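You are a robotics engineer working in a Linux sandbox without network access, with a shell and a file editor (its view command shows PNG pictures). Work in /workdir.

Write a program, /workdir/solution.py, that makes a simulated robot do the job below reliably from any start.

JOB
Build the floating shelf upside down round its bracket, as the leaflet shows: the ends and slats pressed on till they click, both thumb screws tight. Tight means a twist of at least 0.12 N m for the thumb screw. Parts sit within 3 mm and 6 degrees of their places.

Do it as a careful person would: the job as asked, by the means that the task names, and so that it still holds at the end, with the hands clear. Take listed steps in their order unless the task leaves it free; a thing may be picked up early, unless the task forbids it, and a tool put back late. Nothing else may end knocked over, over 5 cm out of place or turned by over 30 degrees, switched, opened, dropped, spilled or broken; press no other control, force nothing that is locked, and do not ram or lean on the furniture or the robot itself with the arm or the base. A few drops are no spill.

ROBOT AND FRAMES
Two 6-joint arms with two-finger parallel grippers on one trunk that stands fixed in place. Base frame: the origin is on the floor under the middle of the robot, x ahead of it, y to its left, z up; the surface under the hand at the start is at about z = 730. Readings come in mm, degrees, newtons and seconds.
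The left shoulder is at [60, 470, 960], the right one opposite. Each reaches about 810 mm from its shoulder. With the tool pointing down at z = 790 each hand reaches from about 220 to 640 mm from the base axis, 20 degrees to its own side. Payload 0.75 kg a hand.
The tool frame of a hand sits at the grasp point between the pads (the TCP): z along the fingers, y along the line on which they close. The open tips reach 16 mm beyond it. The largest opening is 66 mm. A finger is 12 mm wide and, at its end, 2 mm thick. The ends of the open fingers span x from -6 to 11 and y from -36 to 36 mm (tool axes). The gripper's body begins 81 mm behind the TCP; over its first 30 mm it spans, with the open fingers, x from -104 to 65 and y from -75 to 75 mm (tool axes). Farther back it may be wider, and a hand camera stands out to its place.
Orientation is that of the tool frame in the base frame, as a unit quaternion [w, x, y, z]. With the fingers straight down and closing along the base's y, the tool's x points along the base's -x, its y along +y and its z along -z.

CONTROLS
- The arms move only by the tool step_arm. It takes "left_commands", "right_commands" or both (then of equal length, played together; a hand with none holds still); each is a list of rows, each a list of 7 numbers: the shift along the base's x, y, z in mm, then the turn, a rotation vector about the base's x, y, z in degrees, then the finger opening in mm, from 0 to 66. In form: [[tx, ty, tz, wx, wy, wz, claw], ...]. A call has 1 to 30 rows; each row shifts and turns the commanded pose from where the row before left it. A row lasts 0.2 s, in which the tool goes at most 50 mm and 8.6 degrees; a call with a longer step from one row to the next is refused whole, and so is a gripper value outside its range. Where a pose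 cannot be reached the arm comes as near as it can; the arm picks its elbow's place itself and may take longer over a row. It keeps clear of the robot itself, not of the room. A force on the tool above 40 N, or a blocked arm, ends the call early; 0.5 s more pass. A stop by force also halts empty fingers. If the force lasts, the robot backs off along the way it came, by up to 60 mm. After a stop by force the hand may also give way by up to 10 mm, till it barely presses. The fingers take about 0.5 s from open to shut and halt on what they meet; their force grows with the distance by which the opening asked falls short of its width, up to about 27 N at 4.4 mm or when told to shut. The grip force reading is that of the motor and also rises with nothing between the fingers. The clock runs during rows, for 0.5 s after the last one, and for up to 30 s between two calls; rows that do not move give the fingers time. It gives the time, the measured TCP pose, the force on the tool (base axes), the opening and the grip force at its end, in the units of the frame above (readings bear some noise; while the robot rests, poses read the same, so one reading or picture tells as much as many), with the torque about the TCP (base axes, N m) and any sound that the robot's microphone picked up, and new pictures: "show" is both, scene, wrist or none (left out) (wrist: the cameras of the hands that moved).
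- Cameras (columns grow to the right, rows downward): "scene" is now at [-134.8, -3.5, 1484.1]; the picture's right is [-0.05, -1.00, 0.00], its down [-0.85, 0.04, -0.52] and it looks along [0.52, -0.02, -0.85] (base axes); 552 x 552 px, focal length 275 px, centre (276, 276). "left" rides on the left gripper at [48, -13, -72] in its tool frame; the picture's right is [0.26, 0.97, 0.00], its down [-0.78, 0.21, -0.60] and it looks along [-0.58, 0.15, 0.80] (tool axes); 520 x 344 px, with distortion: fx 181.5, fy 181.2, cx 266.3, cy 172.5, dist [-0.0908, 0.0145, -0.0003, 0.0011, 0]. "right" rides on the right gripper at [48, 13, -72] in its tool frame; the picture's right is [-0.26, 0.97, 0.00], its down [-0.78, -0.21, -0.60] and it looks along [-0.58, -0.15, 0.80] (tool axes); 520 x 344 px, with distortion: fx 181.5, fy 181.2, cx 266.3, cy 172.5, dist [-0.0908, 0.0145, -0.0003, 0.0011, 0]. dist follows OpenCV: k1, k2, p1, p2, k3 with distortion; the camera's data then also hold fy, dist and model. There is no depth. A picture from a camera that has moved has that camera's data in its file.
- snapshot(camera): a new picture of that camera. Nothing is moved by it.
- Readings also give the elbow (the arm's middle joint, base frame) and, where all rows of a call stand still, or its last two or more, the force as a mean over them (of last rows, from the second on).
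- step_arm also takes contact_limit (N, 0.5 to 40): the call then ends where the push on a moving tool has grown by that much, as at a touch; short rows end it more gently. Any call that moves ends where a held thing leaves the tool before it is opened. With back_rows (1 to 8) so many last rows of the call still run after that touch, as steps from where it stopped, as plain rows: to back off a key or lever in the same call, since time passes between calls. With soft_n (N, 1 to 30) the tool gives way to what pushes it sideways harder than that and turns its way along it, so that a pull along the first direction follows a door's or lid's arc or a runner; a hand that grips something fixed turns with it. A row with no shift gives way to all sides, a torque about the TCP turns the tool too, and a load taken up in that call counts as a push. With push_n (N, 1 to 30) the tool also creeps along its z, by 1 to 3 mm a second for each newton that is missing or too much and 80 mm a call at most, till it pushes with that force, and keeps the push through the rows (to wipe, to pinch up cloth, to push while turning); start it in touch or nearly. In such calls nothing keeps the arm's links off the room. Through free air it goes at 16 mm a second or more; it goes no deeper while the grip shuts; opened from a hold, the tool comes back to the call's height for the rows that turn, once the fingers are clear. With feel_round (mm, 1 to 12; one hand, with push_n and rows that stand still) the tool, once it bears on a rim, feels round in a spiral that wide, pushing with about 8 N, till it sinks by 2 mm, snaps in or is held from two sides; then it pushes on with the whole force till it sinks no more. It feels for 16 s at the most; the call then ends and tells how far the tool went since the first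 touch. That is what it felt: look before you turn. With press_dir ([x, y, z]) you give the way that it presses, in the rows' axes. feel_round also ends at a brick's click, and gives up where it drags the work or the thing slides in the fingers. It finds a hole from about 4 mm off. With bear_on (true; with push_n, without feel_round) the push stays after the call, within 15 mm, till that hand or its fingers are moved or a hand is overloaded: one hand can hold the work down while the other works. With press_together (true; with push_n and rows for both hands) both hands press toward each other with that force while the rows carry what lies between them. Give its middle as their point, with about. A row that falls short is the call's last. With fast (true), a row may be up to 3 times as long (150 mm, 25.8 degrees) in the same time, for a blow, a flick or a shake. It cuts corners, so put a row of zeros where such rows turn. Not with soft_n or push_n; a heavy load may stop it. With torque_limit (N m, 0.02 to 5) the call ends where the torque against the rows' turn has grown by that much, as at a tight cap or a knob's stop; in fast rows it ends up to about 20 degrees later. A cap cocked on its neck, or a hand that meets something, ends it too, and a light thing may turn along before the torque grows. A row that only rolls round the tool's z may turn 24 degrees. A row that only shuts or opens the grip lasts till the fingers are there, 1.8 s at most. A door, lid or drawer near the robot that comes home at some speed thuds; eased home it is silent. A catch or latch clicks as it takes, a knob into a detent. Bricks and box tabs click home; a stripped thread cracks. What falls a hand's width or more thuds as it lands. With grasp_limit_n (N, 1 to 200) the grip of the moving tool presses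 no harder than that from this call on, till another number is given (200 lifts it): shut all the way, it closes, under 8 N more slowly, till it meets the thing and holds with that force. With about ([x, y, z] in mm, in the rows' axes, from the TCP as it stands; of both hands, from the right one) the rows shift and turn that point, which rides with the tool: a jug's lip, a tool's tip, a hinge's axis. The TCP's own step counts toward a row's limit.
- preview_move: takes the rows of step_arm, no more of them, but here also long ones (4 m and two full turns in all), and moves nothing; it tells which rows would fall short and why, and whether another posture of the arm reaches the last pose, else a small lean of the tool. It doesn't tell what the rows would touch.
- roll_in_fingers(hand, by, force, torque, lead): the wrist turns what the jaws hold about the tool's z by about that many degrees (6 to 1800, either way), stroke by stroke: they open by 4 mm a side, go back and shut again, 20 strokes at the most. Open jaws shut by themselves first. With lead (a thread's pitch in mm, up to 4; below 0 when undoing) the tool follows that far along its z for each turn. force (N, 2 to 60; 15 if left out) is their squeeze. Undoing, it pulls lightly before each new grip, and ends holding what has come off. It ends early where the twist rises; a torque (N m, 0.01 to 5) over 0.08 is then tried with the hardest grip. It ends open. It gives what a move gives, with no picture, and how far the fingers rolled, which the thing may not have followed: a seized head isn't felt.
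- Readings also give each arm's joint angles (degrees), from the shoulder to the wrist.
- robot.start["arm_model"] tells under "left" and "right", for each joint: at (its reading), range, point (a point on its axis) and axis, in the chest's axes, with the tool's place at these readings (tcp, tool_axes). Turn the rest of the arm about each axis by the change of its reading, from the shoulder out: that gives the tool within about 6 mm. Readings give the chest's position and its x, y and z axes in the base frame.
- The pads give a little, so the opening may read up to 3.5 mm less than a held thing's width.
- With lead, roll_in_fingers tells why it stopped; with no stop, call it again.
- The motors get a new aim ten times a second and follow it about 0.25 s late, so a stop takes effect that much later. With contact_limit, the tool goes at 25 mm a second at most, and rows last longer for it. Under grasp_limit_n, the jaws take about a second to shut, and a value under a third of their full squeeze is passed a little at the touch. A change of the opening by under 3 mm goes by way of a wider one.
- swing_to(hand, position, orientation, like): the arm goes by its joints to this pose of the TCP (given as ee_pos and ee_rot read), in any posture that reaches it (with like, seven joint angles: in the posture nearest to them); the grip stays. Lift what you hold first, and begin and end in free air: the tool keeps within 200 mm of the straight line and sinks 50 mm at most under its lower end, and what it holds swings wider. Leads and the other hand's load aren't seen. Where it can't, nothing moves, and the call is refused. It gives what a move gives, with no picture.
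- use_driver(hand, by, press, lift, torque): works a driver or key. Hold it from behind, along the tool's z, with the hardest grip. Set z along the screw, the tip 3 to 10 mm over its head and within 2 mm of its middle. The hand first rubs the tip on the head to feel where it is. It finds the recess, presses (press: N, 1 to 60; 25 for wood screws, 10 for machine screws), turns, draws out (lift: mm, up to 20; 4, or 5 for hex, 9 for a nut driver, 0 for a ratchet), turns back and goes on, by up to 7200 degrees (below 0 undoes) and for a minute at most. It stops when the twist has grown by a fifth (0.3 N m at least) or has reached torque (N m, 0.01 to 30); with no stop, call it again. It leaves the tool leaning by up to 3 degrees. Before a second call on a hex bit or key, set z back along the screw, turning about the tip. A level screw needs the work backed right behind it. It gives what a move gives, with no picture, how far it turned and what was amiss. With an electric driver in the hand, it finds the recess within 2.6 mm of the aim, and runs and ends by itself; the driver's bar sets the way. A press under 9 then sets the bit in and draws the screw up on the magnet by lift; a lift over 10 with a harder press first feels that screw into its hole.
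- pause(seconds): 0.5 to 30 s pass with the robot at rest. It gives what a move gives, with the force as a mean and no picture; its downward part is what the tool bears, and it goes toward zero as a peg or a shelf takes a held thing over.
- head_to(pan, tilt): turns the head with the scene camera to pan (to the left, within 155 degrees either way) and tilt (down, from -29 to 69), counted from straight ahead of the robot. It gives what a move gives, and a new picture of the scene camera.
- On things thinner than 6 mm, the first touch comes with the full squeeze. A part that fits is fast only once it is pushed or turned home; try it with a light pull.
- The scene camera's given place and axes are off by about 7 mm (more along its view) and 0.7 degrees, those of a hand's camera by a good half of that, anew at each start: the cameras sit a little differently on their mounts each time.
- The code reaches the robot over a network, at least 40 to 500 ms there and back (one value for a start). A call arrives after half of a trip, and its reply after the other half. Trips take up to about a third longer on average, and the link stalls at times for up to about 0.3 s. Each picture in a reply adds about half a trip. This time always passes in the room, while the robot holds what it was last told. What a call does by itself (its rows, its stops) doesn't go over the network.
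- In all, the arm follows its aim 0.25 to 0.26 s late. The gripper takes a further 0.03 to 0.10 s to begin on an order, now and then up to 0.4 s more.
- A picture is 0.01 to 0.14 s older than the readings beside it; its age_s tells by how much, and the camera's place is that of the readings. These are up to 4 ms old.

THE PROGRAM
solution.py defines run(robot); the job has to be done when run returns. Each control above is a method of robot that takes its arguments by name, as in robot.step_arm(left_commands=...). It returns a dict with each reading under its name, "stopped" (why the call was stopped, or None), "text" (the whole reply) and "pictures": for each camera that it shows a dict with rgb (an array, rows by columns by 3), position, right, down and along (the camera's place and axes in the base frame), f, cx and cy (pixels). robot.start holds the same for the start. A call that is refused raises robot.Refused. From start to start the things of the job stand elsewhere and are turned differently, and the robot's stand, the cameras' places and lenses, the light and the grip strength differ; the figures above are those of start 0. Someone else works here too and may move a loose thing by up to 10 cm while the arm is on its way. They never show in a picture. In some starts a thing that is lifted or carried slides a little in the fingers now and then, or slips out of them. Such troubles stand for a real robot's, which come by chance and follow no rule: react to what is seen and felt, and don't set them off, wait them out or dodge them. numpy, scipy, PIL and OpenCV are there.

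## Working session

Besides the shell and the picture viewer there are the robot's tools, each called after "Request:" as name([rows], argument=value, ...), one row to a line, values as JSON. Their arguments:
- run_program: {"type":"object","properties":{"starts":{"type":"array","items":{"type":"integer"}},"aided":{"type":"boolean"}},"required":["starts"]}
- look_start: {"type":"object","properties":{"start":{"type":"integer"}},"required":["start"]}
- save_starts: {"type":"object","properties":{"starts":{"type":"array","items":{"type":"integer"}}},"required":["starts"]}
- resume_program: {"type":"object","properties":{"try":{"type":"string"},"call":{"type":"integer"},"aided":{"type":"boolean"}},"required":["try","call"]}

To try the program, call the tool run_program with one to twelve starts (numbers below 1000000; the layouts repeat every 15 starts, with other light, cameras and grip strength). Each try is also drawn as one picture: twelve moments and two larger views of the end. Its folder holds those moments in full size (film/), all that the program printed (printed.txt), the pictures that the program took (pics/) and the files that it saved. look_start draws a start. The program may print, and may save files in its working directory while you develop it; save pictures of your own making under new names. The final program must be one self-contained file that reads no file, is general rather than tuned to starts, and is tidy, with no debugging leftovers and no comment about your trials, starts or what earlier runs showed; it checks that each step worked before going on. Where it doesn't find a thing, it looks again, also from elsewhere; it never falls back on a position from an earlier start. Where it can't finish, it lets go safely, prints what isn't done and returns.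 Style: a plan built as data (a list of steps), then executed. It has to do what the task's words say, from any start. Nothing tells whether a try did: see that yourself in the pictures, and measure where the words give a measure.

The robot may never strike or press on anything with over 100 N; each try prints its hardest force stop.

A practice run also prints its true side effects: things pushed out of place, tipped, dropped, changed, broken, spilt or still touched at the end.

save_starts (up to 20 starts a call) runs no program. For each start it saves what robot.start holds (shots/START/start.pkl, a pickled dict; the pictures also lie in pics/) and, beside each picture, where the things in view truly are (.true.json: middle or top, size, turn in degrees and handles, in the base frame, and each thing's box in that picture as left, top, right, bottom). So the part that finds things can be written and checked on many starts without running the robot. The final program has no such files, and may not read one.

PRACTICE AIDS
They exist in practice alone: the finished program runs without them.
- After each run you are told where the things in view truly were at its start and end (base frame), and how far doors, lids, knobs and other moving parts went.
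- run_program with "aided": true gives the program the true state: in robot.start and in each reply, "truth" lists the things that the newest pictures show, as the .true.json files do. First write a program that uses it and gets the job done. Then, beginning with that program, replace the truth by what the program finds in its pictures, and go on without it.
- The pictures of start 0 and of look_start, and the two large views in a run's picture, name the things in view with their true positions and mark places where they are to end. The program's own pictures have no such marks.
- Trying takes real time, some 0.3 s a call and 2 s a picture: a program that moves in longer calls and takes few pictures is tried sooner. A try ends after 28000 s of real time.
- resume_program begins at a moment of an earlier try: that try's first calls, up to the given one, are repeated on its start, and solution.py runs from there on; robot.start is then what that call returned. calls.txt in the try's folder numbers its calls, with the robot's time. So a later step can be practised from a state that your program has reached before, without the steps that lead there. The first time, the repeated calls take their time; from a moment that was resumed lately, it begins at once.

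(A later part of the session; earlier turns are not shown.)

```bash
cd /workdir && cat src/j_handling.py src/i2_looking.py
```

```text
# ---------------------------------------------------------------- taking, carrying and leaving parts

EASY_LEG, DETOUR_COST = 7.0, 1.5


def outward(arm, place):
    """The level direction from an arm's shoulder to a pose. Joints have the least play that way."""
    return unit((place[:3, 3] - shoulder(arm.hand)) * (1, 1, 0))


def load(arm, force, point):
    """The force and torque at the tool that make a force at some point."""
    return np.r_[force, np.cross(point - arm.pose[:3, 3], force)]


def tool_for(arm, place):
    return place @ inverse(arm.held.link.value)


def holds(arm, width):
    return abs(arm.width + 1.2 - width) < min(2.5, width / 2)


def take_hold(arm, part, grasp, refuge):
    part.put(part.pose, arm)
    arm.held, part.grasp, part.refuge, part.misfit = part, grasp, refuge, False
    part.square_to_pads()


def pick(bench, arm, part, grasp):
    """Shuts the fingers on a part, after a look from the side and two on the way down."""
    park(bench, arm.other)
    look_from(bench, arm, part.middle, not_along(part.length))
    bench.check(arm, part, 3)
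    away = Z - 0.2 * outward(arm, part.pose)
    travel(bench, arm, moved(part.pose @ grasp.pose, 65 * away), 12)
    bench.check(arm, part, 0.7)
    arm.opening = opening_for(bench, part.pose @ grasp.pose, grasp.width, part, part)[0]
    arm.glide(moved(part.pose @ grasp.pose, 30 * Z + 2 * away), rest=1)
    bench.check(arm, part, 0.5)
    target = part.pose @ grasp.pose
    bench.knocked |= Stop(bench, part, part.pose).brushes(grasp)
    for height in (18, 6, 0):
        arm.glide(moved(target, height * Z), 5)
    arm.go(target, grasp.within, 4, tries=6)
    say('at', part.name, gap(target, arm.pose))
    arm.grip(0)
    say('width', arm.width, arm.squeeze)
    if not holds(arm, grasp.width):
        let_go(bench, arm)
        raise Trouble(f"the fingers missed the {part.name}")
    in_bush = part.shape is SCREW and part.on is bench.panel
    take_hold(arm, part, grasp, part.pose)
    if in_bush:
        back_out(arm)


def back_out(arm):
    """Turns the held screw back while it is raised a little, for the thread of its bush may have caught it."""
    screw = arm.held
    tools = [tool_for(arm, screw.pose @ shift(z=angle / 15) @ turn(Z, angle)) for angle in range(3, 37, 3)]
    if tools := list(itertools.takewhile(lambda tool: strain(arm, tool) < np.inf, tools)):
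        arm.through(tools, rest=1)
    say('back out', len(tools), tru(arm, 'screw', 'panel'))


def let_go(bench, arm, on=None):
    """Opens the fingers no wider than they need, draws them off, and only then opens them wide."""
    part, arm.held = arm.held, None
    if part is bench.panel:
        part.put(shift(*part.pose[:2, 3], BOARD_Z) @ turn(Z, heading(part.pose)))
    elif part:
        part.put(part.pose, on)
    arm.grip(opening_for(bench, arm.pose, arm.width + 1.2, part, part)[0] if part else arm.width + 10)
    arm.glide(moved(arm.pose, 45 * Z), 6)
    arm.grip(FULL_OPENING)


def lift(bench, arm):
    arm.glide(moved(arm.pose, 60 * Z), 8, rest=1)
    return bench.look(arm)


def check_grip(part, view):
    """Gives up a hold in which a part has swung or slid far. Setting it down brings it back."""
    share, count = agreement([view], part)
    if share < 0.35 and count > 80:
        part.link.value = inverse(part.grasp.pose)
        raise Trouble(f"the {part.name} has shifted in the fingers")


def hand_over(bench, taker, grasp, place, refuge):
    """Has the other hand hold its part at a pose in the air, and takes it from there."""
    giver, part = taker.other, taker.other.held
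    travel(bench, giver, tool_for(giver, place), 8)
    bench.look(giver)
    taker.opening = FULL_OPENING
    travel(bench, taker, part.pose @ grasp.pose @ shift(z=-STAND_OFF), 12)
    for back, size in ((70, 4), (35, 2), (18, 1.2)):
        taker.glide(part.pose @ grasp.pose @ shift(z=-back), 8, rest=1)
        view = bench.look(taker, {part: seen_from(grasp.pose @ PINCH, np.repeat([size, 0.6 * size], 3))})
        taker.opening = min(grasp.width + 16, FULL_OPENING) if back < 70 else FULL_OPENING
    if agreement([view], part)[0] < 0.4:
        raise Trouble(f"the {part.name} is not seen well in the {giver.hand} hand")
    target = part.pose @ grasp.pose
    taker.glide(target, 4)
    taker.go(target, 2, 4)
    say('at', part.name, gap(target, taker.pose))
    taker.grip(0)
    if not holds(taker, grasp.width):
        raise Trouble(f"the {taker.hand} hand missed the {part.name}")
    giver.held = None
    take_hold(taker, part, grasp, refuge)
    giver.grip(opening_for(bench, giver.pose, giver.width + 1.2, part, part)[0])
    giver.glide(giver.pose @ shift(z=-STAND_OFF), 8)
    park(bench, giver)
    bench.look(taker)


def set_out(bench, leg):
    """Gets a part off the bench and into the hand of a leg."""
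    part, arm, grasp, bench.leg = leg.start.part, leg.arm, leg.grasp, leg
    say('LEG', part.name, leg.cost, arm.hand, type(leg.start).__name__, gap(np.eye(4), grasp.pose).round(), leg.goal.place[:3, 3], heading(leg.goal.place))
    if isinstance(leg.start, Passing):
        _, given, place = leg.start.ways[bench.arms.index(arm), GRASPS[part.shape].index(grasp)]
        pick(bench, arm.other, part, given)
        check_grip(part, lift(bench, arm.other))
        hand_over(bench, arm, grasp, place, leg.goal.place)
    else:
        pick(bench, arm, part, grasp)
        check_grip(part, lift(bench, arm))
    if bench.knocked:
        confirm_panel(bench, arm.other)


def put_down(bench, arm, place):
    """Sets the held part down lightly, and looks where it has come to lie."""
    part, away = arm.held, Z - 0.15 * outward(arm, place)
    if part.shape is SCREW and (hole := hole_near(bench, place[:3, 3])):
        stand_screw(bench, arm, hole, place)
        return
    travel(bench, arm, tool_for(arm, moved(place, 50 * away)), 12)
    for height in (25, 10, 3):
        bench.look(arm)
        arm.glide(tool_for(arm, moved(place, height * away)), 5)
    for _ in range(3):
        height = part.pose[2, 3] - place[2, 3]
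        arm.through([tool_for(arm, moved(place, height * Z))] * 2, push=load(arm, -2 * Z, part.middle))
        if part.pose[2, 3] - place[2, 3] > height - 0.8:
            break
    aside = (part.pose - place)[:3, 3] * (1, 1, 0)
    let_go(bench, arm)
    part.put(moved(place, aside))
    bench.check(arm, part, 1.8)


def starts_of(bench, part):
    """The ways to get hold of a part: as it lies, or else by way of the other hand."""
    start = Stop(bench, part, part.pose)
    yield start
    yield Passing(start)


def in_zone(part, zone):
    return any(body.shape.clearance(carry(inverse(body.pose) @ part.pose, part.shape.points)).min() < 0 for body in zone)


def way_out(bench, part, zone):
    """A leg that takes a part to a free spot outside a zone, which is a list of bodies."""
    return next((leg for start in starts_of(bench, part) if (leg := best_detour(start, zone)).arm), None)


def move(bench, leg):
    set_out(bench, leg)
    put_down(bench, leg.arm, leg.goal.place)


def clear(bench, zone, parts):
    """Carries off those of some parts that lie in a zone and can be moved. Tells whether there were any."""
    count = 0
    for part in parts:
        if in_zone(part, zone) and (leg := way_out(bench, part, zone)):
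            move(bench, leg)
            count += 1
    return count > 0


def make_room(bench, part):
    """Carries off the loose things that keep the hands from a part. Tells whether there were any."""
    alone, others = Stop(bench, part, part.pose), [other for other in bench.loose() if other is not part]
    alone.apart = alone.apart + others
    for _, grasp in sorted(ranked(alone, 0) + ranked(alone, 1), key=lambda choice: choice[0])[:10]:
        if clear(bench, [Body(HAND_ZONE, [Link(part.pose @ grasp.pose)])], others):
            return True
    return False


def best_route(bench, parts, goals):
    """The first leg of the best way to one of some stops: straight, by a free spot, or from hand to hand."""
    for starts in zip(*[starts_of(bench, part) for part in parts]):
        leg = Leg(np.inf)
        if isinstance(starts[0], Stop) or parts[0].shape is SCREW:
            for start, goal in itertools.product(starts, goals):
                leg = cheapest([leg, best_leg(start, goal, leg.cost)])
        if leg.cost > EASY_LEG:
            detour = cheapest(best_detour(start, [], goals) for start in starts)
            leg = cheapest([leg, detour._replace(cost=detour.cost + DETOUR_COST)])
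        if leg.arm:
            return leg
    return Leg(np.inf)


def fetch(bench, name, seat, lift_by=0.0):
    """Gets a loose part into a hand that reaches its seat. Gives the arm, and the seat turned to suit."""
    for _ in range(5):
        parts = bench.loose(name)
        seats, zone = alike(parts[0].shape, seat), [Body(parts[0].shape.surround(8), [bench.panel.link, Link(seat)])]
        clear(bench, zone, [part for part in bench.loose() if part.name != name])
        first = [part for part in parts if in_zone(part, zone)] or [part for part in parts if tilt(part.pose) > 60]
        for group in (first[:1], parts):
            goals = [Stop(bench, (group or parts)[0], bench.panel.pose @ each, True, lift_by) for each in seats]
            if (leg := best_route(bench, group, goals)).arm:
                break
        else:
            if any(make_room(bench, part) for part in parts):
                continue
            for part in parts:
                part.lose()
            raise Trouble(f"no hand can bring the {name} to its place")
        set_out(bench, leg)
        if leg.goal in goals:
            return leg.arm, seats[goals.index(leg.goal)]
        put_down(bench, leg.arm, leg.goal.place)
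    raise Trouble(f"the {name} did not get to its place")


def drag(bench, target):
    """Slides the panel over the board toward a pose."""
    panel = bench.panel
    leg = best_leg(Stop(bench, panel, panel.pose), Stop(bench, panel, target, lift=80))
    if leg.arm is None:
        raise Trouble("no hand can slide the panel")
    arm, bench.leg, bench.bracket.fast = leg.arm, leg, False
    pick(bench, arm, panel, leg.grasp)
    goal = tool_for(arm, target)
    goal[2, 3] = arm.pose[2, 3]
    arm.glide(goal, 5, rest=2)
    arm.glide(moved(goal, (goal - arm.pose)[:3, 3] * (0.7, 0.7, 0)), 2, rest=2)
    let_go(bench, arm)
    bench.check(arm, panel, 3)
# ---------------------------------------------------------------- where to look from

STATIONS = [*itertools.product((-170, 160), (-300, -90, 140, 340), [20]), *((-10, y, 20) for y in range(-390, 420, 200))]


def look_from(bench, arm, point, dislike, distance=200.0, slope=50.0, ahead=48.0):
    """Takes a hand to where its camera sees a point, and tells whether the arm reaches any such place.

    Dislike gives a cost for each level direction of view. The line of sight falls at about that slope,
    and lies that many degrees ahead of the fingers. It is longer than that distance only if it must be.
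    """
    azimuths, slopes, longer = np.array(list(itertools.product(range(0, 360, 15), range(40, 100, 10), (0, 50)))).T
    tools = np.array([turn(Z, a) @ turn(Y, s + ahead - 90) @ DOWN for a, s in zip(azimuths, slopes)])
    sights = arm.mount.value[:3, 3] + np.outer(distance + longer, rotation_of(-ahead * Y) @ Z)
    tools[:, :3, 3] = point - np.einsum("nij,nj->ni", tools[:, :3, :3], sights)
    directions = np.c_[np.cos(np.radians(azimuths)), np.sin(np.radians(azimuths)), 0 * azimuths]
    costs = (0.3 * strain(arm, tools) + dislike(directions) + ((slopes - slope) / 25) ** 2 + longer / 8
             + np.nan_to_num(norm(arm.joints_for(tools) - arm.joints)) / 200)
    for k in np.argsort(costs)[:np.isfinite(costs).sum()]:
        points = carry(tools[k], OPEN_HAND)
        if room(bench, points) > 20 and points[:, 2].min() > BOARD_Z + 55:
            park(bench, arm.other)
            arm.opening = FULL_OPENING
            travel(bench, arm, tools[k], 15)
            return True
    return False


def not_along(direction):
    """Dislikes looking along a direction."""
    return lambda directions: 4 * (directions @ direction) ** 2


def toward(direction):
    """Likes looking in a direction."""
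    return lambda directions: -3 * directions @ direction


def arm_near(bench, point):
    return bench.left if point[1] > 0 else bench.right


def find_board(bench):
    """Finds the board and the panel with the head's camera, which is turned elsewhere if it fails."""
    board, panel = bench.board, bench.panel
    board.found = False
    for arm in bench.arms:
        park(bench, arm)
        arm.pin_command()
    if panel.found:
        bench.left.call("head_to", pan=bench.random.uniform(-20, 20), tilt=bench.random.uniform(50, 65))
    picture = bench.robot.snapshot(camera="scene")["pictures"]["scene"]
    view = View(picture, [Link(camera_reading(picture))], [])
    chart = Chart([view], (150, 900, -800, 800), 4)
    anywhere = np.ones(chart.grid.shape[:2], bool)
    panel.put(chart.matches(PANEL, shift(z=BOARD_Z), range(0, 360, 2), anywhere, 1)[0][1])
    under = (abs(chart.grid - panel.pose[:2, 3]) < (150, 250)).all(-1)
    board.put(chart.matches(STOCKED, shift(z=BOARD_Z), range(-25, 26), under, 1)[0][1])
    view.bodies = [Body(STOCKED, board.chain), panel]
    Fit([view], None, {body.link: (4, 4, 0, 0, 0, 1) for body in (board, panel)}).seek().refine()
    say('scene', board.pose[:3, 3], heading(board.pose), panel.pose[:3, 3], agreement([view], panel))
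    if agreement([view], panel)[0] < 0.5:
        raise Trouble("the head's camera does not show the panel")


def calibrate(bench, arm):
    """Has a hand find its camera's place, and then its own from three pictures of the panel."""
    side, shots, board, panel = SIDES[arm.hand], [], bench.board, bench.panel
    for way, aside in ((-side * Y, 60), (unit(X - side * Y), 130), (X, 60)):
        point = carry(panel.pose, (-40, aside * side, 0)) + bench.random.uniform(-15, 15, 3)
        if look_from(bench, arm, point, toward(way), 250, 60, 30):
            if not shots:
                bench.calibrate_camera(arm)
            shots.append((arm.joints, arm.link, bench.view(arm)))
    before = board.link.value, panel.link.value
    for order in itertools.permutations(shots):
        arm.forget()
        board.link.value, panel.link.value = before
        for arm.joints, arm.link, view in order:
            arm.link.value = arm.true_pose(arm.joints)
            bench.look(arm, {board: board.level_spread(3, 0.7)}, view)
        arm.read(arm.reply)
        if min((agreement([view], panel)[0] for *_, view in shots), default=0) > 0.55:
            return
    raise Trouble(f"the {arm.hand} hand's pictures do not fit the panel")


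def get_bearings(bench):
    """Finds the board and the panel, and how wrong each arm's readings are."""
    find_board(bench)
    for arm in bench.arms:
        calibrate(bench, arm)
    bench.block.put(bench.board.pose @ BLOCK_PLACE)
    bench.surveyed = True


def overview(bench):
    """Pictures from above the whole board, never twice from the same places."""
    views, stations = [], carry(bench.board.pose, STATIONS + bench.random.uniform(-20, 20, np.shape(STATIONS)))
    for arm in sorted(bench.arms, key=lambda arm: abs(arm.pose[1, 3])):
        points = [point for point in stations if arm_near(bench, point) is arm]
        while points:
            point = points.pop(np.argmin(norm(points - arm.pose[:3, 3])))
            if look_from(bench, arm, point, not_along(Y), 260, 75, 15):
                views.append(bench.look(arm))
    bench.block.put(bench.board.pose @ BLOCK_PLACE)
    Fit(views, [bench.block], {bench.block.link: bench.block.level_spread(3, 1)}).seek().refine()
    say('block', gap(bench.board.pose @ BLOCK_PLACE, bench.block.pose), agreement(views, bench.block))
    return views


def close_ups(bench, point, distance, arm=None):
    """Pictures of a point from three sides."""
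    arm, ways = arm or arm_near(bench, point), ring(0, 0, 0, 1, 3) @ rotation_of(Z * bench.random.uniform(0, 120))
    return [bench.look(arm) for way in ways if look_from(bench, arm, point, toward(way), distance, 55, 27)]


def locate(bench, part, spread):
    """Fits a part that is roughly known to pictures from three sides."""
    views = close_ups(bench, part.middle, 220)
    Fit(views, [part], {part.link: part.level_spread(*spread)}).seek().refine()
    say('located', part.name, gap(part.seat, part.link.value), agreement(views, part), tru(bench.left, part.name, 'panel'))


def confirm_panel(bench, arm=None):
    """Looks the panel over after a knock. A push along its length hardly shows, so such pushes are tried out."""
    panel, shape, bench.knocked = bench.panel, assembly(bench), False
    bench.bracket.fast &= bench.drilled.fast
    views = close_ups(bench, panel.middle, 260, arm)
    for view in views:
        view.bodies = [body for body in view.bodies if panel.link not in body.chain]
    trials = [Part(panel.name, shape, panel.pose @ shift(y=y)) for y in range(-120, 121, 20)]
    scores = [try_out(views, trial, (6, 2)) - norm((trial.pose - panel.pose)[:3, 3]) / 1500 for trial in trials] if views else []
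    say('confirm', np.round(scores, 2))
    if max(scores, default=1) < 0.35:
        panel.lose()
        raise Trouble("the panel is not where it was")
    if scores:
        panel.put(trials[np.argmax(scores)].pose)


def search(bench, views, area):
    """Takes up the missing parts that some views show, after a closer look where they leave a doubt."""
    for name, point in find_parts(bench, views, area) if views else ():
        if bench.missing(name) and all(norm(part.middle - point) > 20 for part in bench.loose(name)):
            views = close_ups(bench, point, 180 if name == "thumb screw" else 230)
            if views and name == "thumb screw":
                find_screw(bench, views, point)
            elif views:
                find_parts(bench, views, around(point, 220))


def find_missing(bench):
    """Looks for each missing part round the place where it was last seen, and then all over the bench."""
    for part in bench.missing():
        if not part.found and part.seen_before:
            point = np.r_[part.middle[:2], BOARD_Z + 15]
            search(bench, close_ups(bench, point, 270), around(point, 260))
    if bench.missing():
        search(bench, overview(bench), surveyed_area(bench))
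    bench.searches = bench.searches + 1 if bench.missing() else 0
    if bench.missing():
        raise Trouble("not found: " + ", ".join(part.name for part in bench.missing()))
```

```bash
cd /workdir && cat src/g_scene.py src/c_parts.py dev/hooks.py
```

```text
# ---------------------------------------------------------------- what is known about the bench

MOUNT_SPREAD = (2, 2, 7, 0.4, 0.4, 0.4)
PINCH = shift(3.5, 0, 10)


class Part:
    """A part that lies on the bench (on nothing), is held (on an arm) or rides on the panel.

    While it is held it has a grasp, and a refuge where it can be left. Once it is seen to sit in its
    place it has a seat, and once it has clicked, is lined up or is tight it is fast. A misfit has to
    be set in anew.
    """

    grow = -0.1

    def __init__(self, name, shape, place=np.eye(4)):
        self.name, self.shape, self.link, self.on = name, shape, Link(place), None
        self.grasp, self.refuge, self.misfit = None, None, False
        self.found, self.seat, self.fast, self.turned, self.absences = False, None, False, False, 0

    @property
    def chain(self):
        return (self.link,) if self.on is None else (self.on.link, self.link)

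    @property
    def pose(self):
        return end_of(self.chain)

    @property
    def middle(self):
        return carry(self.pose, (self.shape.low + self.shape.high) / 2)

    @property
    def length(self):
        return self.pose[:3, np.argmax(self.shape.high - self.shape.low)]

    @property
    def seen_before(self):
        return self.pose[:3, 3].any()

    def put(self, place, on=None):
        self.on, self.found, self.absences = on, True, 0
        self.link.value = place if on is None else inverse(on.link.value) @ place

    def lose(self):
        """Keeps the pose only as the place from which to search."""
        self.put(self.pose)
        self.found, self.seat, self.fast = False, None, False

    def level_spread(self, side, angle, height=0.0, lean=0.0):
        """A spread in the plane of the bench."""
        return seen_from(inverse(self.pose) @ shift(*self.middle), (side, side, height, lean, lean, angle))

    def loose_spread(self, size):
        """A spread for a part that is not held. Unless it rests on a face, it may lean and rise too."""
        leans = all(norm(self.pose[2, :3] - face[2, :3]) > 1e-4 for face, _ in RESTS[self.shape])
        return self.level_spread(size, size, 0.4 * size * leans, 0.4 * size * leans)

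    def held_spread(self, size):
        """A spread between the fingers, where a part slides and swings more than it twists."""
        spread = np.array([size, 0.2, size, 0.4 + self.grasp.droop * size, 1.5 * size, 0.4])
        return seen_from(inverse(self.link.value) @ PINCH, spread)

    def square_to_pads(self, share=1.0):
        """Takes a held part to lie flat and in the middle between the pads."""
        now, meant = inverse(self.link.value) @ PINCH, self.grasp.pose @ PINCH
        closing = meant[:3, 1]
        swing = np.degrees(np.cross(now[:3, 1], closing)) * (0 if self.grasp.droop else share)
        place = now[:3, 3] + closing * (closing @ (meant - now)[:3, 3]) * share
        self.link.value = PINCH @ inverse(pose(rotation_of(swing) @ now[:3, :3], place))


def fingers_of(arm):
    return [Body(FINGER, [arm.link, Link(finger_pose(side, arm.width))], 1.0) for side in (-1, 1)]


class Bench:
    """The arms, the board with its block for the screws, and the parts."""

    def __init__(self, robot):
        self.robot, self.random, self.surveyed, self.target = robot, np.random.default_rng(0), False, None
        self.kit = [Part(name, shape) for name, shape, count in KIT for _ in range(count)]
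        self.board, self.block = Part("board", BOARD), Part("block", BLOCK)
        self.panel, self.bracket, self.drilled = (self.missing(name)[0] for name in ("panel", "bracket", "drilled slat"))
        self.left, self.right = self.arms = [Arm(robot, hand) for hand in SIDES]
        self.left.other, self.right.other = self.right, self.left
        self.leg, self.failed_legs, self.searches, self.tries, self.knocked = None, [], 0, collections.Counter(), False

    @property
    def trunk(self):
        """The pose of the robot's own stand, as the arms' errors put it."""
        left, right = (arm.errors[6:9] for arm in self.arms)
        return shift(*(left + right) / 2) @ turn(Z, np.degrees((right - left)[0] / 940))

    @property
    def parts(self):
        return [part for part in self.kit if part.found and (self.panel.found or part.on is not self.panel)]

    @property
    def bodies(self):
        return [body for body in (self.board, self.block, *self.parts) if body.found and self.board.found]

    @property
    def clicks(self):
        """How many parts were heard to click on, less those that were heard to pop off."""
        return self.left.clicks + self.right.clicks

    @property
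    def clicked(self):
        return [part for part in self.kit if part.fast and part.shape in (END, *SLATS)]

    def with_riders(self, part):
        return [body for body in self.bodies if part.link in body.chain]

    def missing(self, name=None):
        return [part for part in self.kit if not part.found and name in (None, part.name)]

    def loose(self, name=None):
        """The parts that are still to be taken."""
        return [part for part in self.parts if part is not self.panel and part.seat is None
                and not isinstance(part.on, Arm) and name in (None, part.name)]

    def unsteady(self):
        """The loose parts, and the ribs as long as no spar holds them."""
        seated = [part for part in self.parts if part.seat is not None]
        return self.loose() + seated * all(part.shape is RIB for part in seated)

    def part_in(self, seat):
        return next((part for part in self.kit if part.seat is seat), None)

    def view(self, arm):
        picture = self.robot.snapshot(camera=arm.hand)["pictures"][arm.hand]
        fingers = fingers_of(arm) + (fingers_of(arm.other) if arm.other.held else [])
        return View(picture, [arm.link, arm.mount], self.bodies, fingers)

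    def calibrate_camera(self, arm):
        """Finds where the camera sits on the hand, from the edges of the fingers."""
        views = []
        for opening in (10, 30, FULL_OPENING):
            arm.grip(opening)
            views.append(self.view(arm))
            views[-1].bodies = views[-1].fingers
        Fit(views, None, {arm.mount: MOUNT_SPREAD}).seek().refine((2.0, 1.3, 0.8))

    def look(self, arm, sought=None, view=None):
        """Corrects the arm and the parts by a new picture. Sought parts (part: spread) may be far off."""
        view, sought = view or self.view(arm), sought or {}
        spreads = {arm.link: arm.spread()}
        spreads.update({body.link: body.level_spread(0.5, 0.4) for body in self.bodies[1:] if body.on is None})
        spreads.update({part.link: spread for part, spread in sought.items()})
        if arm.held:
            self.check_hold(view, arm.held)
        fit = Fit([view], [body for body in self.bodies if body is not arm.held], spreads)
        if norm(spreads[arm.link][3:]).max() > 0.4:
            fit.seek([arm.link], [body for body in fit.bodies if body not in sought])
        for part in sought:
            fit.seek([part.link], self.with_riders(part))
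        arm.learn(fit.refine().doubt(arm.link))
        self.count_absences(view)
        return view

    def count_absences(self, view):
        """Counts for each unsteady part the pictures in a row that should show it well and do not."""
        for part in self.unsteady():
            if norm(part.middle - view.pose[:3, 3]) < 300:
                share, count = agreement([view], part)
                if count > 0.15 * len(part.shape.points):
                    part.absences = 0 if share > 0.42 else part.absences + (share < 0.3)

    @staticmethod
    def check_hold(view, part):
        """Follows a part in the fingers, and takes it to have slid only if that fits clearly better."""
        part.square_to_pads(0.5)
        before = part.link.value
        Fit([view], [part], {part.link: part.held_spread(0.25)}).refine()
        for size, doubtful in ((2.5, 1.0), (5.0, 0.55)):
            kept, (score, count) = part.link.value, agreement([view], part)
            if score < doubtful:
                part.link.value = before
                Fit([view], [part], {part.link: part.held_spread(size)}).seek()
                Fit([view], [part], {part.link: part.held_spread(0.4)}).refine()
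                if agreement([view], part)[0] < score + max(0.02 * size, 5 / (count + 1)):
                    part.link.value = kept

    def refit(self, view, part, spread):
        """Seeks a part farther off, and moves it only if that fits clearly better. Tells whether it did."""
        bodies, kept = self.with_riders(part), part.link.value
        score = agreement([view], *bodies)[0]
        Fit([view], bodies, {part.link: spread}).seek().refine()
        if agreement([view], *bodies)[0] < score + 0.06:
            part.link.value = kept
        return part.link.value is not kept

    def check(self, arm, part, size=1.3):
        """Looks at a part, which may have been pushed."""
        view, bodies = self.look(arm, {part: part.loose_spread(size)}), self.with_riders(part)
        if self.refit(view, part, part.level_spread(9, 3)):
            view = self.look(arm, {part: part.loose_spread(1.3)})
        share, count = agreement([view], part)
        if max(share, agreement([view], *bodies)[0]) < 0.36 and count > 0.1 * len(part.shape.points):
            part.lose()
            raise Trouble(f"the {part.name} is not where it was")
        return view
# ---------------------------------------------------------------- the parts
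# Each part's origin is the middle of its foot, with x along its length and z up. The panel,
# the bracket and the board have y along their length and x away from the robot.

TABLE_Z, BOARD_Z = 730.0, 739.0
BLOCK_DEPTH, THREAD_START, THREAD_END = 20.0, 14.0, 20.0
GROOVES, DOWELS, ARMS = (-60, 0, 60), (-163, 163), (-110, 110)

RAILS = [(-82, -72, -130, 130, 0, 8.5), (-115, -105, -388, -198, 0, 12), (105, 115, -388, -198, 0, 12)]
STOCK = [(128, 160, 265, 385, 0, 24)] + [(-170, 170, y - 27.5, y + 27.5, 12, 18) for y in (-248, -338)]
BOARD, STOCKED = (Shape([(-175, 175, -400, 400, -9, 0), *RAILS, *stock]) for stock in ([], STOCK))
BLOCK_PLACE, BLOCK_HOLES = shift(144, 325), [(0, y, 24) for y in (-30, 30)]
BLOCK = Shape([(-16, 16, -60, 60, 0, 24)], holes=[(*at, 3.5) for at in BLOCK_HOLES])
PANEL = Shape([(-60, 60, -170, 170, 0, 10), (52, 60, -170, 170, 10, 48)],
              [(-52.4, 44.4, y - 6.35, y + 6.35, 5, 11) for y in GROOVES],
              pins=[(x, y, 3, 10, 16) for x in (-39, 31) for y in DOWELS])
RIB = Shape([(-48, 48, -6, 6, 0, 37)], [(-6.5, 6.5, -7, 7, 21, 38)])
SPAR = Shape([(-150, 150, -6, 6, 0, 32)], [(x - 6.6, x + 6.6, -7, 7, -1, 17.7) for x in GROOVES]
             + [(x - 8.4, x + 8.4, -7, 7, 8.2, 25) for x in ARMS])
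END = Shape([(-55.6, 55.6, -7, 7, 0, 32)], pins=[(x, 0, 3, 32, 36.5) for x in (-28, 28)])
BRACKET_HOLES = [(-22.7, y, 23.5) for y in ARMS]
BRACKET = Shape([(-50, -46, -152, 152, 0, 31)] + [(-46, 50, y - 7.5, y + 7.5, 8.5, 23.5) for y in ARMS],
                holes=[(*at, 4.0) for at in BRACKET_HOLES])
SLAT = Shape([(-170, 170, -27.5, 27.5, 0, 6)], holes=[(x, 0, 6, 3.3) for x in DOWELS])
DRILLED = Shape([(-170, 170, -27.5, 27.5, 0, 6)],
                holes=[(x, 0, 6, 3.3) for x in DOWELS] + [(x, 0, 6, r) for x in ARMS for r in (3, 6.5)])
SLATS = (SLAT, DRILLED)
SCREW = Shape(pins=[(0, 0, 2.5, 0, 20), (0, 0, 11.2, 20, 31)])
KIT = [("panel", PANEL, 1), ("rib", RIB, 3), ("spar", SPAR, 1), ("end", END, 2), ("bracket", BRACKET, 1),
       ("plain slat", SLAT, 1), ("drilled slat", DRILLED, 1), ("thumb screw", SCREW, 2)]

# How each part may rest, and on what heights.
UPRIGHT, FLAT, HEADLONG = np.eye(4), turn(X, 90), turn(X, 180)
RESTS = {
    PANEL: [(UPRIGHT, BOARD_Z)],
    SCREW: [(UPRIGHT, BOARD_Z)],
    BRACKET: [(UPRIGHT, BOARD_Z), (turn(Y, 4.9), BOARD_Z), (turn(Y, 4.9), TABLE_Z)],
    **{shape: [(UPRIGHT, BOARD_Z + 12), (UPRIGHT, BOARD_Z)] for shape in SLATS},
    **{shape: list(itertools.product((UPRIGHT, FLAT), (BOARD_Z, TABLE_Z, BOARD_Z + 10))) for shape in (SPAR, END, RIB)},
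}

# A finger's own axes are the tool's x, the tool's z, and outward from its pad.
FINGER = Shape(
    lines=[((-1.25, 16.35, 0), (-23.57, -45.66, 6.22)), ((-1.25, 16.0, 0.07), (8.3, 16.38, 0)),
           ((8.38, 16.64, 1.87), (17.84, -29.73, 22.06))],
    hulls=[[(-1.2, 16, 0.1), (8.2, 16, 0.1), (-1.2, 16, 1.8), (8.2, 16, 1.8), (-26, -53, 7), (-26, -53, 16),
            (15, -38, 5.5), (20, -42, 26), (-12, -57, 27), (15, -57, 7)],
           np.r_[ring(21, -50, 7, 7.5, 8), ring(21, -50, 26, 7.5, 8)], corners((-16, 19.5, -82, -56, 7, 27))])


def finger_pose(side, opening):
    return pose(np.array([[1, 0, 0], [0, 0, side], [0, 1, 0]]), (0, side * opening / 2, 0))
import pickle,os,time,traceback
np.set_printoptions(precision=2,suppress=True,linewidth=220)
START=int(os.getcwd().split('start')[-1]) if 'start' in os.getcwd() else 0
LOG=open('dev.txt','w',buffering=1) if 'start' in os.getcwd() else None
STATE={'t':0,'n':0,'calls':0}
def NOTE(*a): pass
def say(*a): print('[%d c%d]'%(STATE['t'],STATE['calls']),*[('%.2f'%x if isinstance(x,(float,np.floating)) else re.sub(r'(?<=\[) +|(?<= ) +| +(?=\])','',str(x))) for x in a],file=LOG)
def _draw(view,s=1.5):
    im=cv2.resize(np.ascontiguousarray(view.rgb[...,::-1]),None,fx=s,fy=s,interpolation=cv2.INTER_CUBIC)
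    for m in gather([view],None,2,4):
        hit=(m.strength*np.exp(-.5*(m.offsets/.9)**4)).max(1)
        for p,h in zip(m.pixels,hit): cv2.circle(im,tuple(np.int32(((p+.5)*s-.5)*16)),12,(0,255,0) if h>.3 else (255,0,255),-1,cv2.LINE_AA,4)
    return np.ascontiguousarray(im[::-1,::-1]) if view.rgb.shape[0]!=view.rgb.shape[1] else im
_look=Bench.look
def _hook_look(self,arm,sought=None,*a,**k):
    t=time.process_time(); before=arm.pose; old={p:p.link.value for p in self.bodies}; v=_look(self,arm,sought,*a,**k); t=time.process_time()-t
    STATE['n']+=1; n=STATE['n']; im=_draw(v); cv2.putText(im,'%d t%d %s'%(n,STATE['t'],arm.hand),(4,14),0,.5,(0,255,255),1); cv2.imwrite('v%03d.jpg'%n,im)
    txt=' '.join('%s:%.2f/%d%s'%(p.name,*agreement([v],p),str(gap(old[p],p.link.value).round(1))+_terr(p)) for p in dict.fromkeys([*(sought or {}),*([arm.held] if arm.held else [])]) if p in old)
    txt+=''.join(' ABS:%s%d'%(p.name[:4],p.absences) for p in self.unsteady() if p.absences)
    say('  look',n,arm.hand[0],'%.1fs'%t,gap(before,arm.pose).round(1),'P%.2f/%d B%.2f/%d'%(*agreement([v],self.panel),*agreement([v],self.board)),txt)
    pickle.dump(dict(rgb=v.rgb,focal=v.focal,centre=v.centre,dist=v.dist,tool=arm.pose,mount=arm.mount.value,width=arm.width,hand=arm.hand,truth=STATE.get('truth'),old=[old.get(p) for p in self.parts],board=self.board.pose,block=self.block.pose,joints=arm.joints,errors=arm.errors,parts=[(p.name,p.pose,'arm' if isinstance(p.on,Arm) else p.on and p.on.name) for p in self.parts]),open('v%03d.pkl'%n,'wb'))
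    return v
Bench.look=_hook_look
CL=[]; _call=Arm.call
def _hook_call(self,control,**o):
    q=self.joints; r=_call(self,control,**o); CL.append((self.hand,control,o,q,self.joints,self.aim,self.wound,self.held and self.held.name,r['stopped'],r.get(self.hand+'_force'))); len(CL)%200 or pickle.dump(CL,open('cl.pkl','wb')); STATE['t']=r['t']; STATE['calls']+=1
    extra=[l for l in r['text'].split('\n') if not any(l.startswith(k) for k in ('t:','left_','right_','left j','right j','chest','head pan','truth'))]
    extra=[l for l in extra if not l.startswith('stops so far')]
    if extra or r['stopped']: say('  >>',control,' | '.join(extra)[:300])
    return r
Arm.call=_hook_call
_view=Bench.view
class _Tap:
    def __init__(s,r): s.r=r
    def snapshot(s,**k): x=s.r.snapshot(**k); STATE['truth']=x.get('truth') or []; return x
def _hook_view(self,arm):
    STATE['calls']+=1; r=self.robot; self.robot=_Tap(r)
    try: return _view(self,arm)
    finally: self.robot=r
def _terr(p):
    T=[x for x in STATE.get('truth',[]) if dict(slat='plain',end='end piece').get(p.name,p.name) in x['name'] and p.name not in('board','block')]
    if not T: return ''
    x=min(T,key=lambda x:norm(p.middle-x['centre'])); tilt=np.degrees(np.arccos(np.clip(p.pose[2,2],-1,1)))
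    return ' E%s t%.1f/%d'%(str((p.middle-x['centre']).round(1)),tilt,x['tilt'])
Bench.view=_hook_view
def tru(arm,*keys):
    return ' '.join('%s(%d,%d,%d)y%dt%d'%(k[0],*x['centre'],x['yaw'],x['tilt']) for k in keys for x in arm.reply.get('truth') or [] if k in x['name'])

_run=run
def run(robot):
    t=time.process_time()
    try: _run(robot)
    except Exception: say('CRASH',traceback.format_exc())
    say('END cpu',time.process_time()-t)

# ---- practice only: starts 1000..1999 let parts fall on purpose
if 1000<=START<2000:
    _rng=np.random.default_rng(START); _take=take_hold; _follow=Arm.follow; DOOM={'n':0}
    def take_hold(arm,part,grasp,refuge):
        _take(arm,part,grasp,refuge)
        if part.name!='panel' and DOOM['n']<5 and _rng.random()<(0.45 if 'slat' in part.name or 'screw' in part.name or part.name in('bracket','spar') else 0.2): DOOM['t']=STATE['t']+_rng.uniform(1,13); DOOM['part']=part
        else: DOOM['part']=None
    def _doomed_follow(self,path,rest=0,push=None,**o):
        if self.held and self.held is DOOM.get('part') and STATE['t']+0.2*len(path)+0.5>DOOM['t']:
            DOOM['part']=None
            if push is None and not np.isnan(path).any():
                k=int(np.clip((DOOM['t']-STATE['t'])/0.2,1,len(path))); _follow(self,path[:k]); DOOM['n']+=1
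                say('DROP',self.held.name,self.held.middle)
                self.grip(min(self.width+12,66)); self.send([],rest=3); self.grip(0); self.start_afresh()
                raise Trouble('dropped on purpose')
        return _follow(self,path,rest,push,**o)
    Arm.follow=_doomed_follow

# ---- practice only: starts 2000..2999 turn a screw into its bush's thread before it is backed out
if 2000<=START<3000:
    _back=back_out
    def back_out(arm):
        tools=[tool_for(arm,arm.held.pose@turn(Z,-a)) for a in (3,6,9,9)]
        if all(strain(arm,t)<np.inf for t in tools): arm.through(tools,push=load(arm,-1*Z,arm.held.middle))
        say('TWISTED',tru(arm,'screw','panel')); _back(arm)

# ---- practice only: starts 3000..3999 leave the bracket short; 3500+ hide that from the look; 3750+ from the push too
if 3000<=START<4000:
    _home=Threading.slides_home; DID={}
    def _short(self):
        ok=_home(self)
        if ok and not DID:
            DID['x']=1; x,lag=[(-6,0),(-2,5),(3,0),(-14,2)][START%4] if START<3500 else (-5.5,0)
            self.arm.glide(self.tool(x-MOUTH,lag=lag),1.5,rest=1); say('SHORT',x,lag,tru(self.arm,'bracket','panel'))
        return ok
    Threading.slides_home=_short
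    if START>=3500:
        _lined=lined_up
        def lined_up(bench): _lined(bench); return True
    if 3500<=START<3750:
        _press=press
        def press(bench,part,*a):
            r=_press(bench,part,*a)
            if part.shape is DRILLED and r and 'y' not in DID: DID['y']=1; bench.bracket.fast=False
            return r
```

```bash
cd /workdir && export OMP_NUM_THREADS=1 OPENBLAS_NUM_THREADS=1 && python dev/y2.py 45 46; cat dev/y2.py; cat src/f_arm.py
```

```text
045_start2001  [-0.36  [0.59   [-7.  1.]    [-7.5  0. ]  [-9.1 -1. ]  [-10.4  -1.9] -            -           
045_start2002  [-0.2   [0.79   [-7.  0.]    [-7.  0.]    [-6.  0.]    [-6.  0.]    [-7. -1.]    [-14.8   2. ]
045_start2003  [-1.54  [-0.29  [-8.  0.]    [-8.5  1.2]  [-8.6  0.6]  [-11.  -0.]  [-10.7   0. ] [-10.   0.] 
045_start2008  [0.1    [-0.14  [-7.  0.]    [-7.1  0. ]  [-7.1  0. ]  [-7.1 -0.1]  [-8.  -0.8]  [-8.2  0.2] 
045_start61    [-0.63  [-0.49  [-7.1  0. ]  [-6.1  0. ]  [-6.6  0. ]  [-6.1  0. ]  [-7.  0.]    [-8.8  0.3] 
045_start62    [-0.09  [0.05   [-7.  0.]    [-7.  0.]    [-7.  0.]    [-6.8  0. ]  [-7. -1.]    [-8.  0.]   
045_start63    [-0.6   [0.38   [-8.  0.]    [-7.  0.]    [-6.  0.]    [-6.2  0. ]  [-7.8 -0.2]  [-8.   0.7] 
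045_start65    [-0.22  [-0.52  [-8.  0.]    [-7.  0.]    [-7.  0.]    [-7.  -0.2]  [-7. -1.]    [-8.2  0.4] 
045_start69    [-0.08  [2.11   [-8.  0.]    [-7.  0.]    [-6.  0.]    [-6.  0.]    [-7.  -0.8]  [-7.9  0. ] 
045_start70    [0.54   [0.18   [-7. -1.]    [-6.  0.]    [-5.6  0. ]  [-6.  0.]    [-7.1  0. ]  [-8.7 -0.7] 
045_start72    [-0.21  [0.33   [-8.2  0. ]  [-6.1  0. ]  [-6.1  0. ]  [-6.2  0. ]  [-7. -1.]    [-8.4  0.4] 
046_start2002  [-0.3   [0.17   [-8.  0.]    [-8.  0.]    [-10.  -1.]  [-9.7 -0.5]  [-10.  -0.]  -           
046_start3000  [-0.96  [-0.91  [-10.   0.]  [-10.   0.]  [-10.   0.]  [-10.   0.]  [-10.   -0.8] [-10.   0.] 
046_start3001  [-0.46  [0.04   [-9.  0.]    [-9.1  0. ]  [-10.   0.]  [-10.   0.]  [-10.  -1.]  [-9.1 -0.6] 
046_start3002  [-0.94  [-0.76  [-9.  0.]    [-9.  0.]    [-9.  0.]    [-10.4  -0.1] [-10.   0.]  [-10.   0.] 
046_start3003  [-1.11  [-0.97  [-9.  0.]    [-9.  0.]    [-10.   0.]  [-12.1  -0.9] [-10.2   0. ] [-9.  0.]   
046_start3504  [-0.12  [0.8    [-9.  0.]    [-12.  -1.]  [-13.   0.]  [-11.6   0. ] [-10.   0.]  [-9.3  0. ] 
046_start3757  [-0.72  [-0.23  [-9.  0.]    [-12.   0.]  [-12.   0.]  [-12.6   0. ] [-11.   1.]  [-11.   1.] 
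046_start81    [0.72   [0.98   [-7. -1.]    [-8. -1.]    [-7. -1.]    [-7.  -0.7]  [-7.8 -1. ]  [-9.  0.]   
slide0 [-8.  0.] [-8.  -0.1] [0.9 0.4] 19
left [-7.5  0. ] [-8.1 -0. ] [1.7 0.4] 19
plain [-7.1  0. ] [-8.2 -0.1] [2.1 0.4] 19
drilled [-7.1  0. ] [-8.5 -0.2] [2.3 0.5] 19
screw1 [-7.9 -0.5] [-8.6 -0.4] [1.5 0.6] 18
screw2 [-9.  0.] [-9.3  0.2] [1.6 0.6] 17
import pickle,glob,sys,numpy as np,re
np.set_printoptions(precision=1,suppress=True,linewidth=200)
names=['slide0','left','plain','drilled','screw1','screw2']; ALL={k:[] for k in names}
for d in sorted(sum([glob.glob(f'runs/{int(r):03d}_start*') for r in sys.argv[1:]],[])):
    try: L=open(d+'/dev.txt').read().split('\n')
    except: continue
    phase=None; R={k:[] for k in names}; est=None; prev=None; e0=''
    for l in L:
        if 'FINAL bracket' in l: est=l.split('bracket')[1].split(']')[0].split()[0]
        if '] slide 0' in l: R['slide0']=[prev]; phase='left'; R['left']=[]; e0=l.split('slide 0')[1].split()[0]
        if 'STEP set the plain' in l: phase='left'
        if 'hover' in l and phase=='left': phase=None
        if 'FINAL plain' in l: phase='plain'
        if 'hover' in l and phase=='plain': phase=None
        if 'FINAL drilled' in l: phase='drilled'
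        if 'STEP tighten' in l and phase=='drilled': phase=None
        if 'STEP put the left' in l: phase='screw1'
        if 'STEP tighten the left' in l: phase=-1
        if phase==-1 and (m:=re.search(r'\] depth ([\d.]+)',l)) and float(m[1])>18: phase='screw2'
        if (m:=re.match(r'\[(\d+) c\d+\]  look (\d+) ',l)) and int(m[2])>60:
            try: t=pickle.load(open(f'{d}/v{int(m[2]):03d}.pkl','rb'))['truth'] or []
            except: continue
            b=[x for x in t if 'bracket' in x['name']]; p=[x for x in t if 'panel' in x['name']]
            if b and p:
                a=np.radians(p[0]['yaw']+90); Rm=np.array([[np.cos(a),np.sin(a)],[-np.sin(a),np.cos(a)]]); o=Rm@(np.subtract(b[0]['centre'],p[0]['centre'])[:2])
                prev=(o[0],b[0]['yaw']-p[0]['yaw'])
                if phase in R: R[phase].append(prev)
    if est: print(d[5:].ljust(14),e0.ljust(7),est.ljust(7),*[(str(np.mean(R[k],0)) if R[k] else '-').ljust(12) for k in R])
    for k in R:
        if R[k]: ALL[k].append(np.mean(R[k],0))
for k,S in ALL.items(): print(k,np.median(S,0),np.mean(S,0),np.std(S,0),len(S))
# ---------------------------------------------------------------- moving an arm

FULL_OPENING = 66.0
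ROWS_PER_CALL = 30
PLAY = np.array([0.09, 1.1, 0.3, 0.12, 0.1, 0.06])
STIFFNESS = np.array([3000, 3900, 6000, 2700, 2700, 2000])
# How wrong the readings may be: six joint angles, the shoulder's place and tilt, and a
# passing error at the tool that is forgotten as the arm moves on.
ERROR_SPREAD = np.array([1.3, 0.2, 0.4, 2.2, 1.6, 2.2, 14, 14, 4, 0.2, 0.25, 0.4, 0.4, 0.5, 0.1, 0.1, 0.1])
PASSING = slice(11, 17)


class Trouble(Exception):
    """A step did not work as planned."""


def tool_reading(reply, hand):
    w, x, y, z = reply[hand + "_ee_rot"]
    return pose(Rotation.from_quat([x, y, z, w]).as_matrix(), reply[hand + "_ee_pos"])


def camera_reading(picture):
    return pose(squared(np.stack([picture["right"], picture["down"], picture["along"]], 1)), picture["position"])


class Arm:
    """One arm. Poses that go in and out are true ones: the readings' errors are allowed for."""

    def __init__(self, robot, hand):
        self.robot, self.hand, self.other = robot, hand, None
        self.forget()
        self.mount = Link(inverse(tool_reading(robot.start, hand)) @ camera_reading(robot.start["pictures"][hand]))
        self.joints, self.held, self.clicks = None, None, 0
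        self.reply = robot.start
        self.read(robot.start)
        self.start_afresh()
        self.command[:3, :3], self.opening = DOWN[:3, :3], FULL_OPENING

    def forget(self):
        self.errors, self.doubt = np.zeros(len(ERROR_SPREAD)), np.diag(ERROR_SPREAD ** 2)

    def true_pose(self, joints, errors=None):
        errors = self.errors if errors is None else errors
        return self.footing(errors) @ forward(self.hand, joints + errors[:6]) @ twist(errors[PASSING])

    def footing(self, errors):
        return shift(*shoulder(self.hand)) @ twist(np.r_[errors[6:11], 0]) @ shift(*-shoulder(self.hand))

    def joints_for(self, target, near=None):
        plain = inverse(self.footing(self.errors)) @ target @ inverse(twist(self.errors[PASSING]))
        return solve(self.hand, plain, near) - self.errors[:6]

    @property
    def pose(self):
        return self.link.value

    @property
    def torque(self):
        return np.array(self.reply[self.hand + "_ft_torque"])

    def read(self, reply):
        sign = -SIDES[self.hand]
        rough = np.delete(reply[self.hand + "_joint angles"], 2) * (sign, 1, 1, sign, 1, sign)
        joints = solve(self.hand, tool_reading(reply, self.hand), rough)
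        joints = rough if np.isnan(joints).any() else joints
        if self.joints is not None:
            keep = np.ones(len(ERROR_SPREAD))
            keep[PASSING] = np.exp(-norm(joints - self.joints) / 40)
            self.errors = self.errors * keep
            self.doubt = self.doubt * np.outer(keep, keep) + np.diag(ERROR_SPREAD ** 2 * (1 - keep ** 2))
        self.joints, self.link = joints, Link(self.true_pose(joints))
        self.width, self.squeeze = reply[self.hand + "_gripper_width"], reply[self.hand + "_grip_force"]

    def call(self, control, **options):
        try:
            self.reply = getattr(self.robot, control)(**options)
        except self.robot.Refused as refusal:
            self.start_afresh()
            raise Trouble(f"a move of the {self.hand} arm was refused: {refusal}") from refusal
        self.read(self.reply)
        self.other.read(self.reply)
        heard = " ".join(re.findall(r"heard:.*", self.reply["text"]))
        self.clicks += len(re.findall(r"snap|click", heard)) - heard.count("pop")
        return self.reply

    def error_rates(self):
        here = self.true_pose(self.joints)
        return np.array([gap(here, self.true_pose(self.joints, self.errors + step * 0.01)) * 100
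                         for step in np.eye(len(self.errors))]).T

    def spread(self):
        """How far the tool may be from where it is thought to be."""
        rates = self.error_rates()
        return np.linalg.cholesky(rates @ self.doubt @ rates.T + np.diag([0.1, 0.1, 0.1, 0.04, 0.04, 0.04]) ** 2)

    def learn(self, doubt):
        """Takes in where a picture has put the tool's link, and the covariance left by that picture."""
        rates, spread = self.error_rates(), self.spread()
        before = spread @ spread.T
        gain = self.doubt @ rates.T @ np.linalg.inv(before)
        self.errors = self.errors + gain @ gap(self.true_pose(self.joints), self.pose)
        self.doubt = self.doubt - gain @ (before - doubt) @ gain.T

    def send(self, aims, rest=0, **options):
        """Commands these joint angles, one row each, then some rows of rest."""
        rows, sag = [], np.nan_to_num(solve(self.hand, self.command, self.aim) - self.aim)
        for self.aim in aims:
            here, last = forward(self.hand, self.aim + sag), self.command
            step = np.r_[here[:3, 3] - last[:3, 3], vector_of(here @ inverse(last))]
            rolls = not step[:3].round(1).any() and norm(np.cross(step[3:], last[:3, 2])) < 0.1
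            count = int(max(norm(step[:3]) / 49, norm(step[3:]) / (23 if rolls else 8.5))) + 1
            step = np.r_[(step[:3] / count).round(1), (step[3:] / count).round(2)]
            rows += [[*map(float, step), self.opening]] * count
            self.command = pose(rotation_of(step[3:] * count) @ last[:3, :3], last[:3, 3] + step[:3] * count)
        rows += [[0.0] * 6 + [float(self.opening)]] * rest
        for first in range(0, len(rows), ROWS_PER_CALL):
            reply = self.call("step_arm", **{self.hand + "_commands": rows[first:first + ROWS_PER_CALL]}, **options)
            if reply["stopped"] or "out of reach" in reply["text"]:
                self.start_afresh()
                raise Trouble(f"the {self.hand} arm was stopped: {reply['stopped'] or 'it does not reach'}")

    def start_afresh(self):
        """Takes the commanded pose to be the measured one."""
        self.aim, self.wound, self.command = self.joints, np.zeros(6), forward(self.hand, self.joints)

    def pin_command(self):
        """In free air, makes the commanded pose exactly what it is thought to be."""
        x, y, z, w = Rotation.from_matrix(self.command[:3, :3]).as_quat()
        self.call("swing_to", hand=self.hand, position=self.command[:3, 3].tolist(), orientation=[w, x, y, z],
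                  like=list(self.reply[self.hand + "_joint angles"]))

    def relax(self):
        """Eases each joint into the middle of its play, where the shaking of a roll does not move it."""
        self.send(list(np.linspace(self.aim, self.joints, 7)[1:]))

    def roll_to(self, angle, stride=20.0, **options):
        """Turns the last joint alone."""
        angles = np.linspace(self.aim[5], angle, int(abs(angle - self.aim[5]) / stride) + 2)[1:]
        self.send([np.r_[self.aim[:5], each] for each in angles], **options)

    def follow(self, path, rest=0, push=None, **options):
        """Goes through these joint angles, leading each joint by the play that its friction takes up.

        With push, a force and a torque about the tool, the joints' springs are wound up to give it.
        """
        if np.isnan(path).any():
            raise Trouble(f"the {self.hand} arm does not reach")
        aims, lean = [], ((self.aim - self.wound - self.joints) / PLAY).clip(-1, 1)
        self.wound = np.zeros(6)
        if push is not None:
            self.wound = jacobian(self.hand, path[-1]).T @ (push * np.repeat([np.degrees(1), 1], 3)) / STIFFNESS
        start = since = self.joints
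        for last, joints in zip([self.joints, *path], path):
            since = np.where((joints - last) * lean < 0, last, since)
            lean = (lean + (joints - last) / 0.15).clip(-1, 1)
            lean[1] = 1 if self.wound[1] > 0 else lean[1]
            aims.append(joints + lean * PLAY + self.wound)
        self.send(aims, rest, **options)
        if push is None:
            slid, lead = (abs(lean) == 1) & ((self.joints - since) * lean > 0.12), self.aim - self.joints
            trust = min(0.3 + abs(self.joints - start).max() / 10, 1)
            self.aim = self.aim + trust * (np.where(slid, lean * PLAY, lead.clip(-PLAY, PLAY)) - lead)

    def through(self, tools, **options):
        """Goes through some poses, one row for each."""
        path = [self.joints]
        for tool in tools:
            path.append(self.joints_for(tool, path[-1]))
        self.follow(path[1:], **options)

    def glide(self, target, stride=8.0, **options):
        """Goes straight to a pose, by about a stride's length in each row."""
        step = gap(self.pose, target)
        count = int(max(norm(step[:3]) / stride, norm(step[3:]) / (stride / 2))) + 1
        self.through([between(self.pose, target, (k + 1) / count) for k in range(count)], **options)

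    def miss(self, target, lever=50.0):
        """How far points that lie a lever's length from the tool are from where they should be."""
        step = gap(self.pose, target)
        return np.hypot(norm(step[:3]), lever * np.radians(norm(step[3:])))

    def go(self, target, within=2.5, stride=8.0, lever=50.0, tries=4):
        """Goes straight to a pose and corrects till it is near enough. Tells whether it got there."""
        for _ in range(tries):
            if self.miss(target, lever) < within:
                break
            self.glide(target, stride, rest=int(self.miss(target) > 12))
        return self.miss(target, lever) < within

    def grip(self, opening, **options):
        self.opening = float(np.clip(opening, 0, FULL_OPENING))
        self.send([], rest=2, **options)
```

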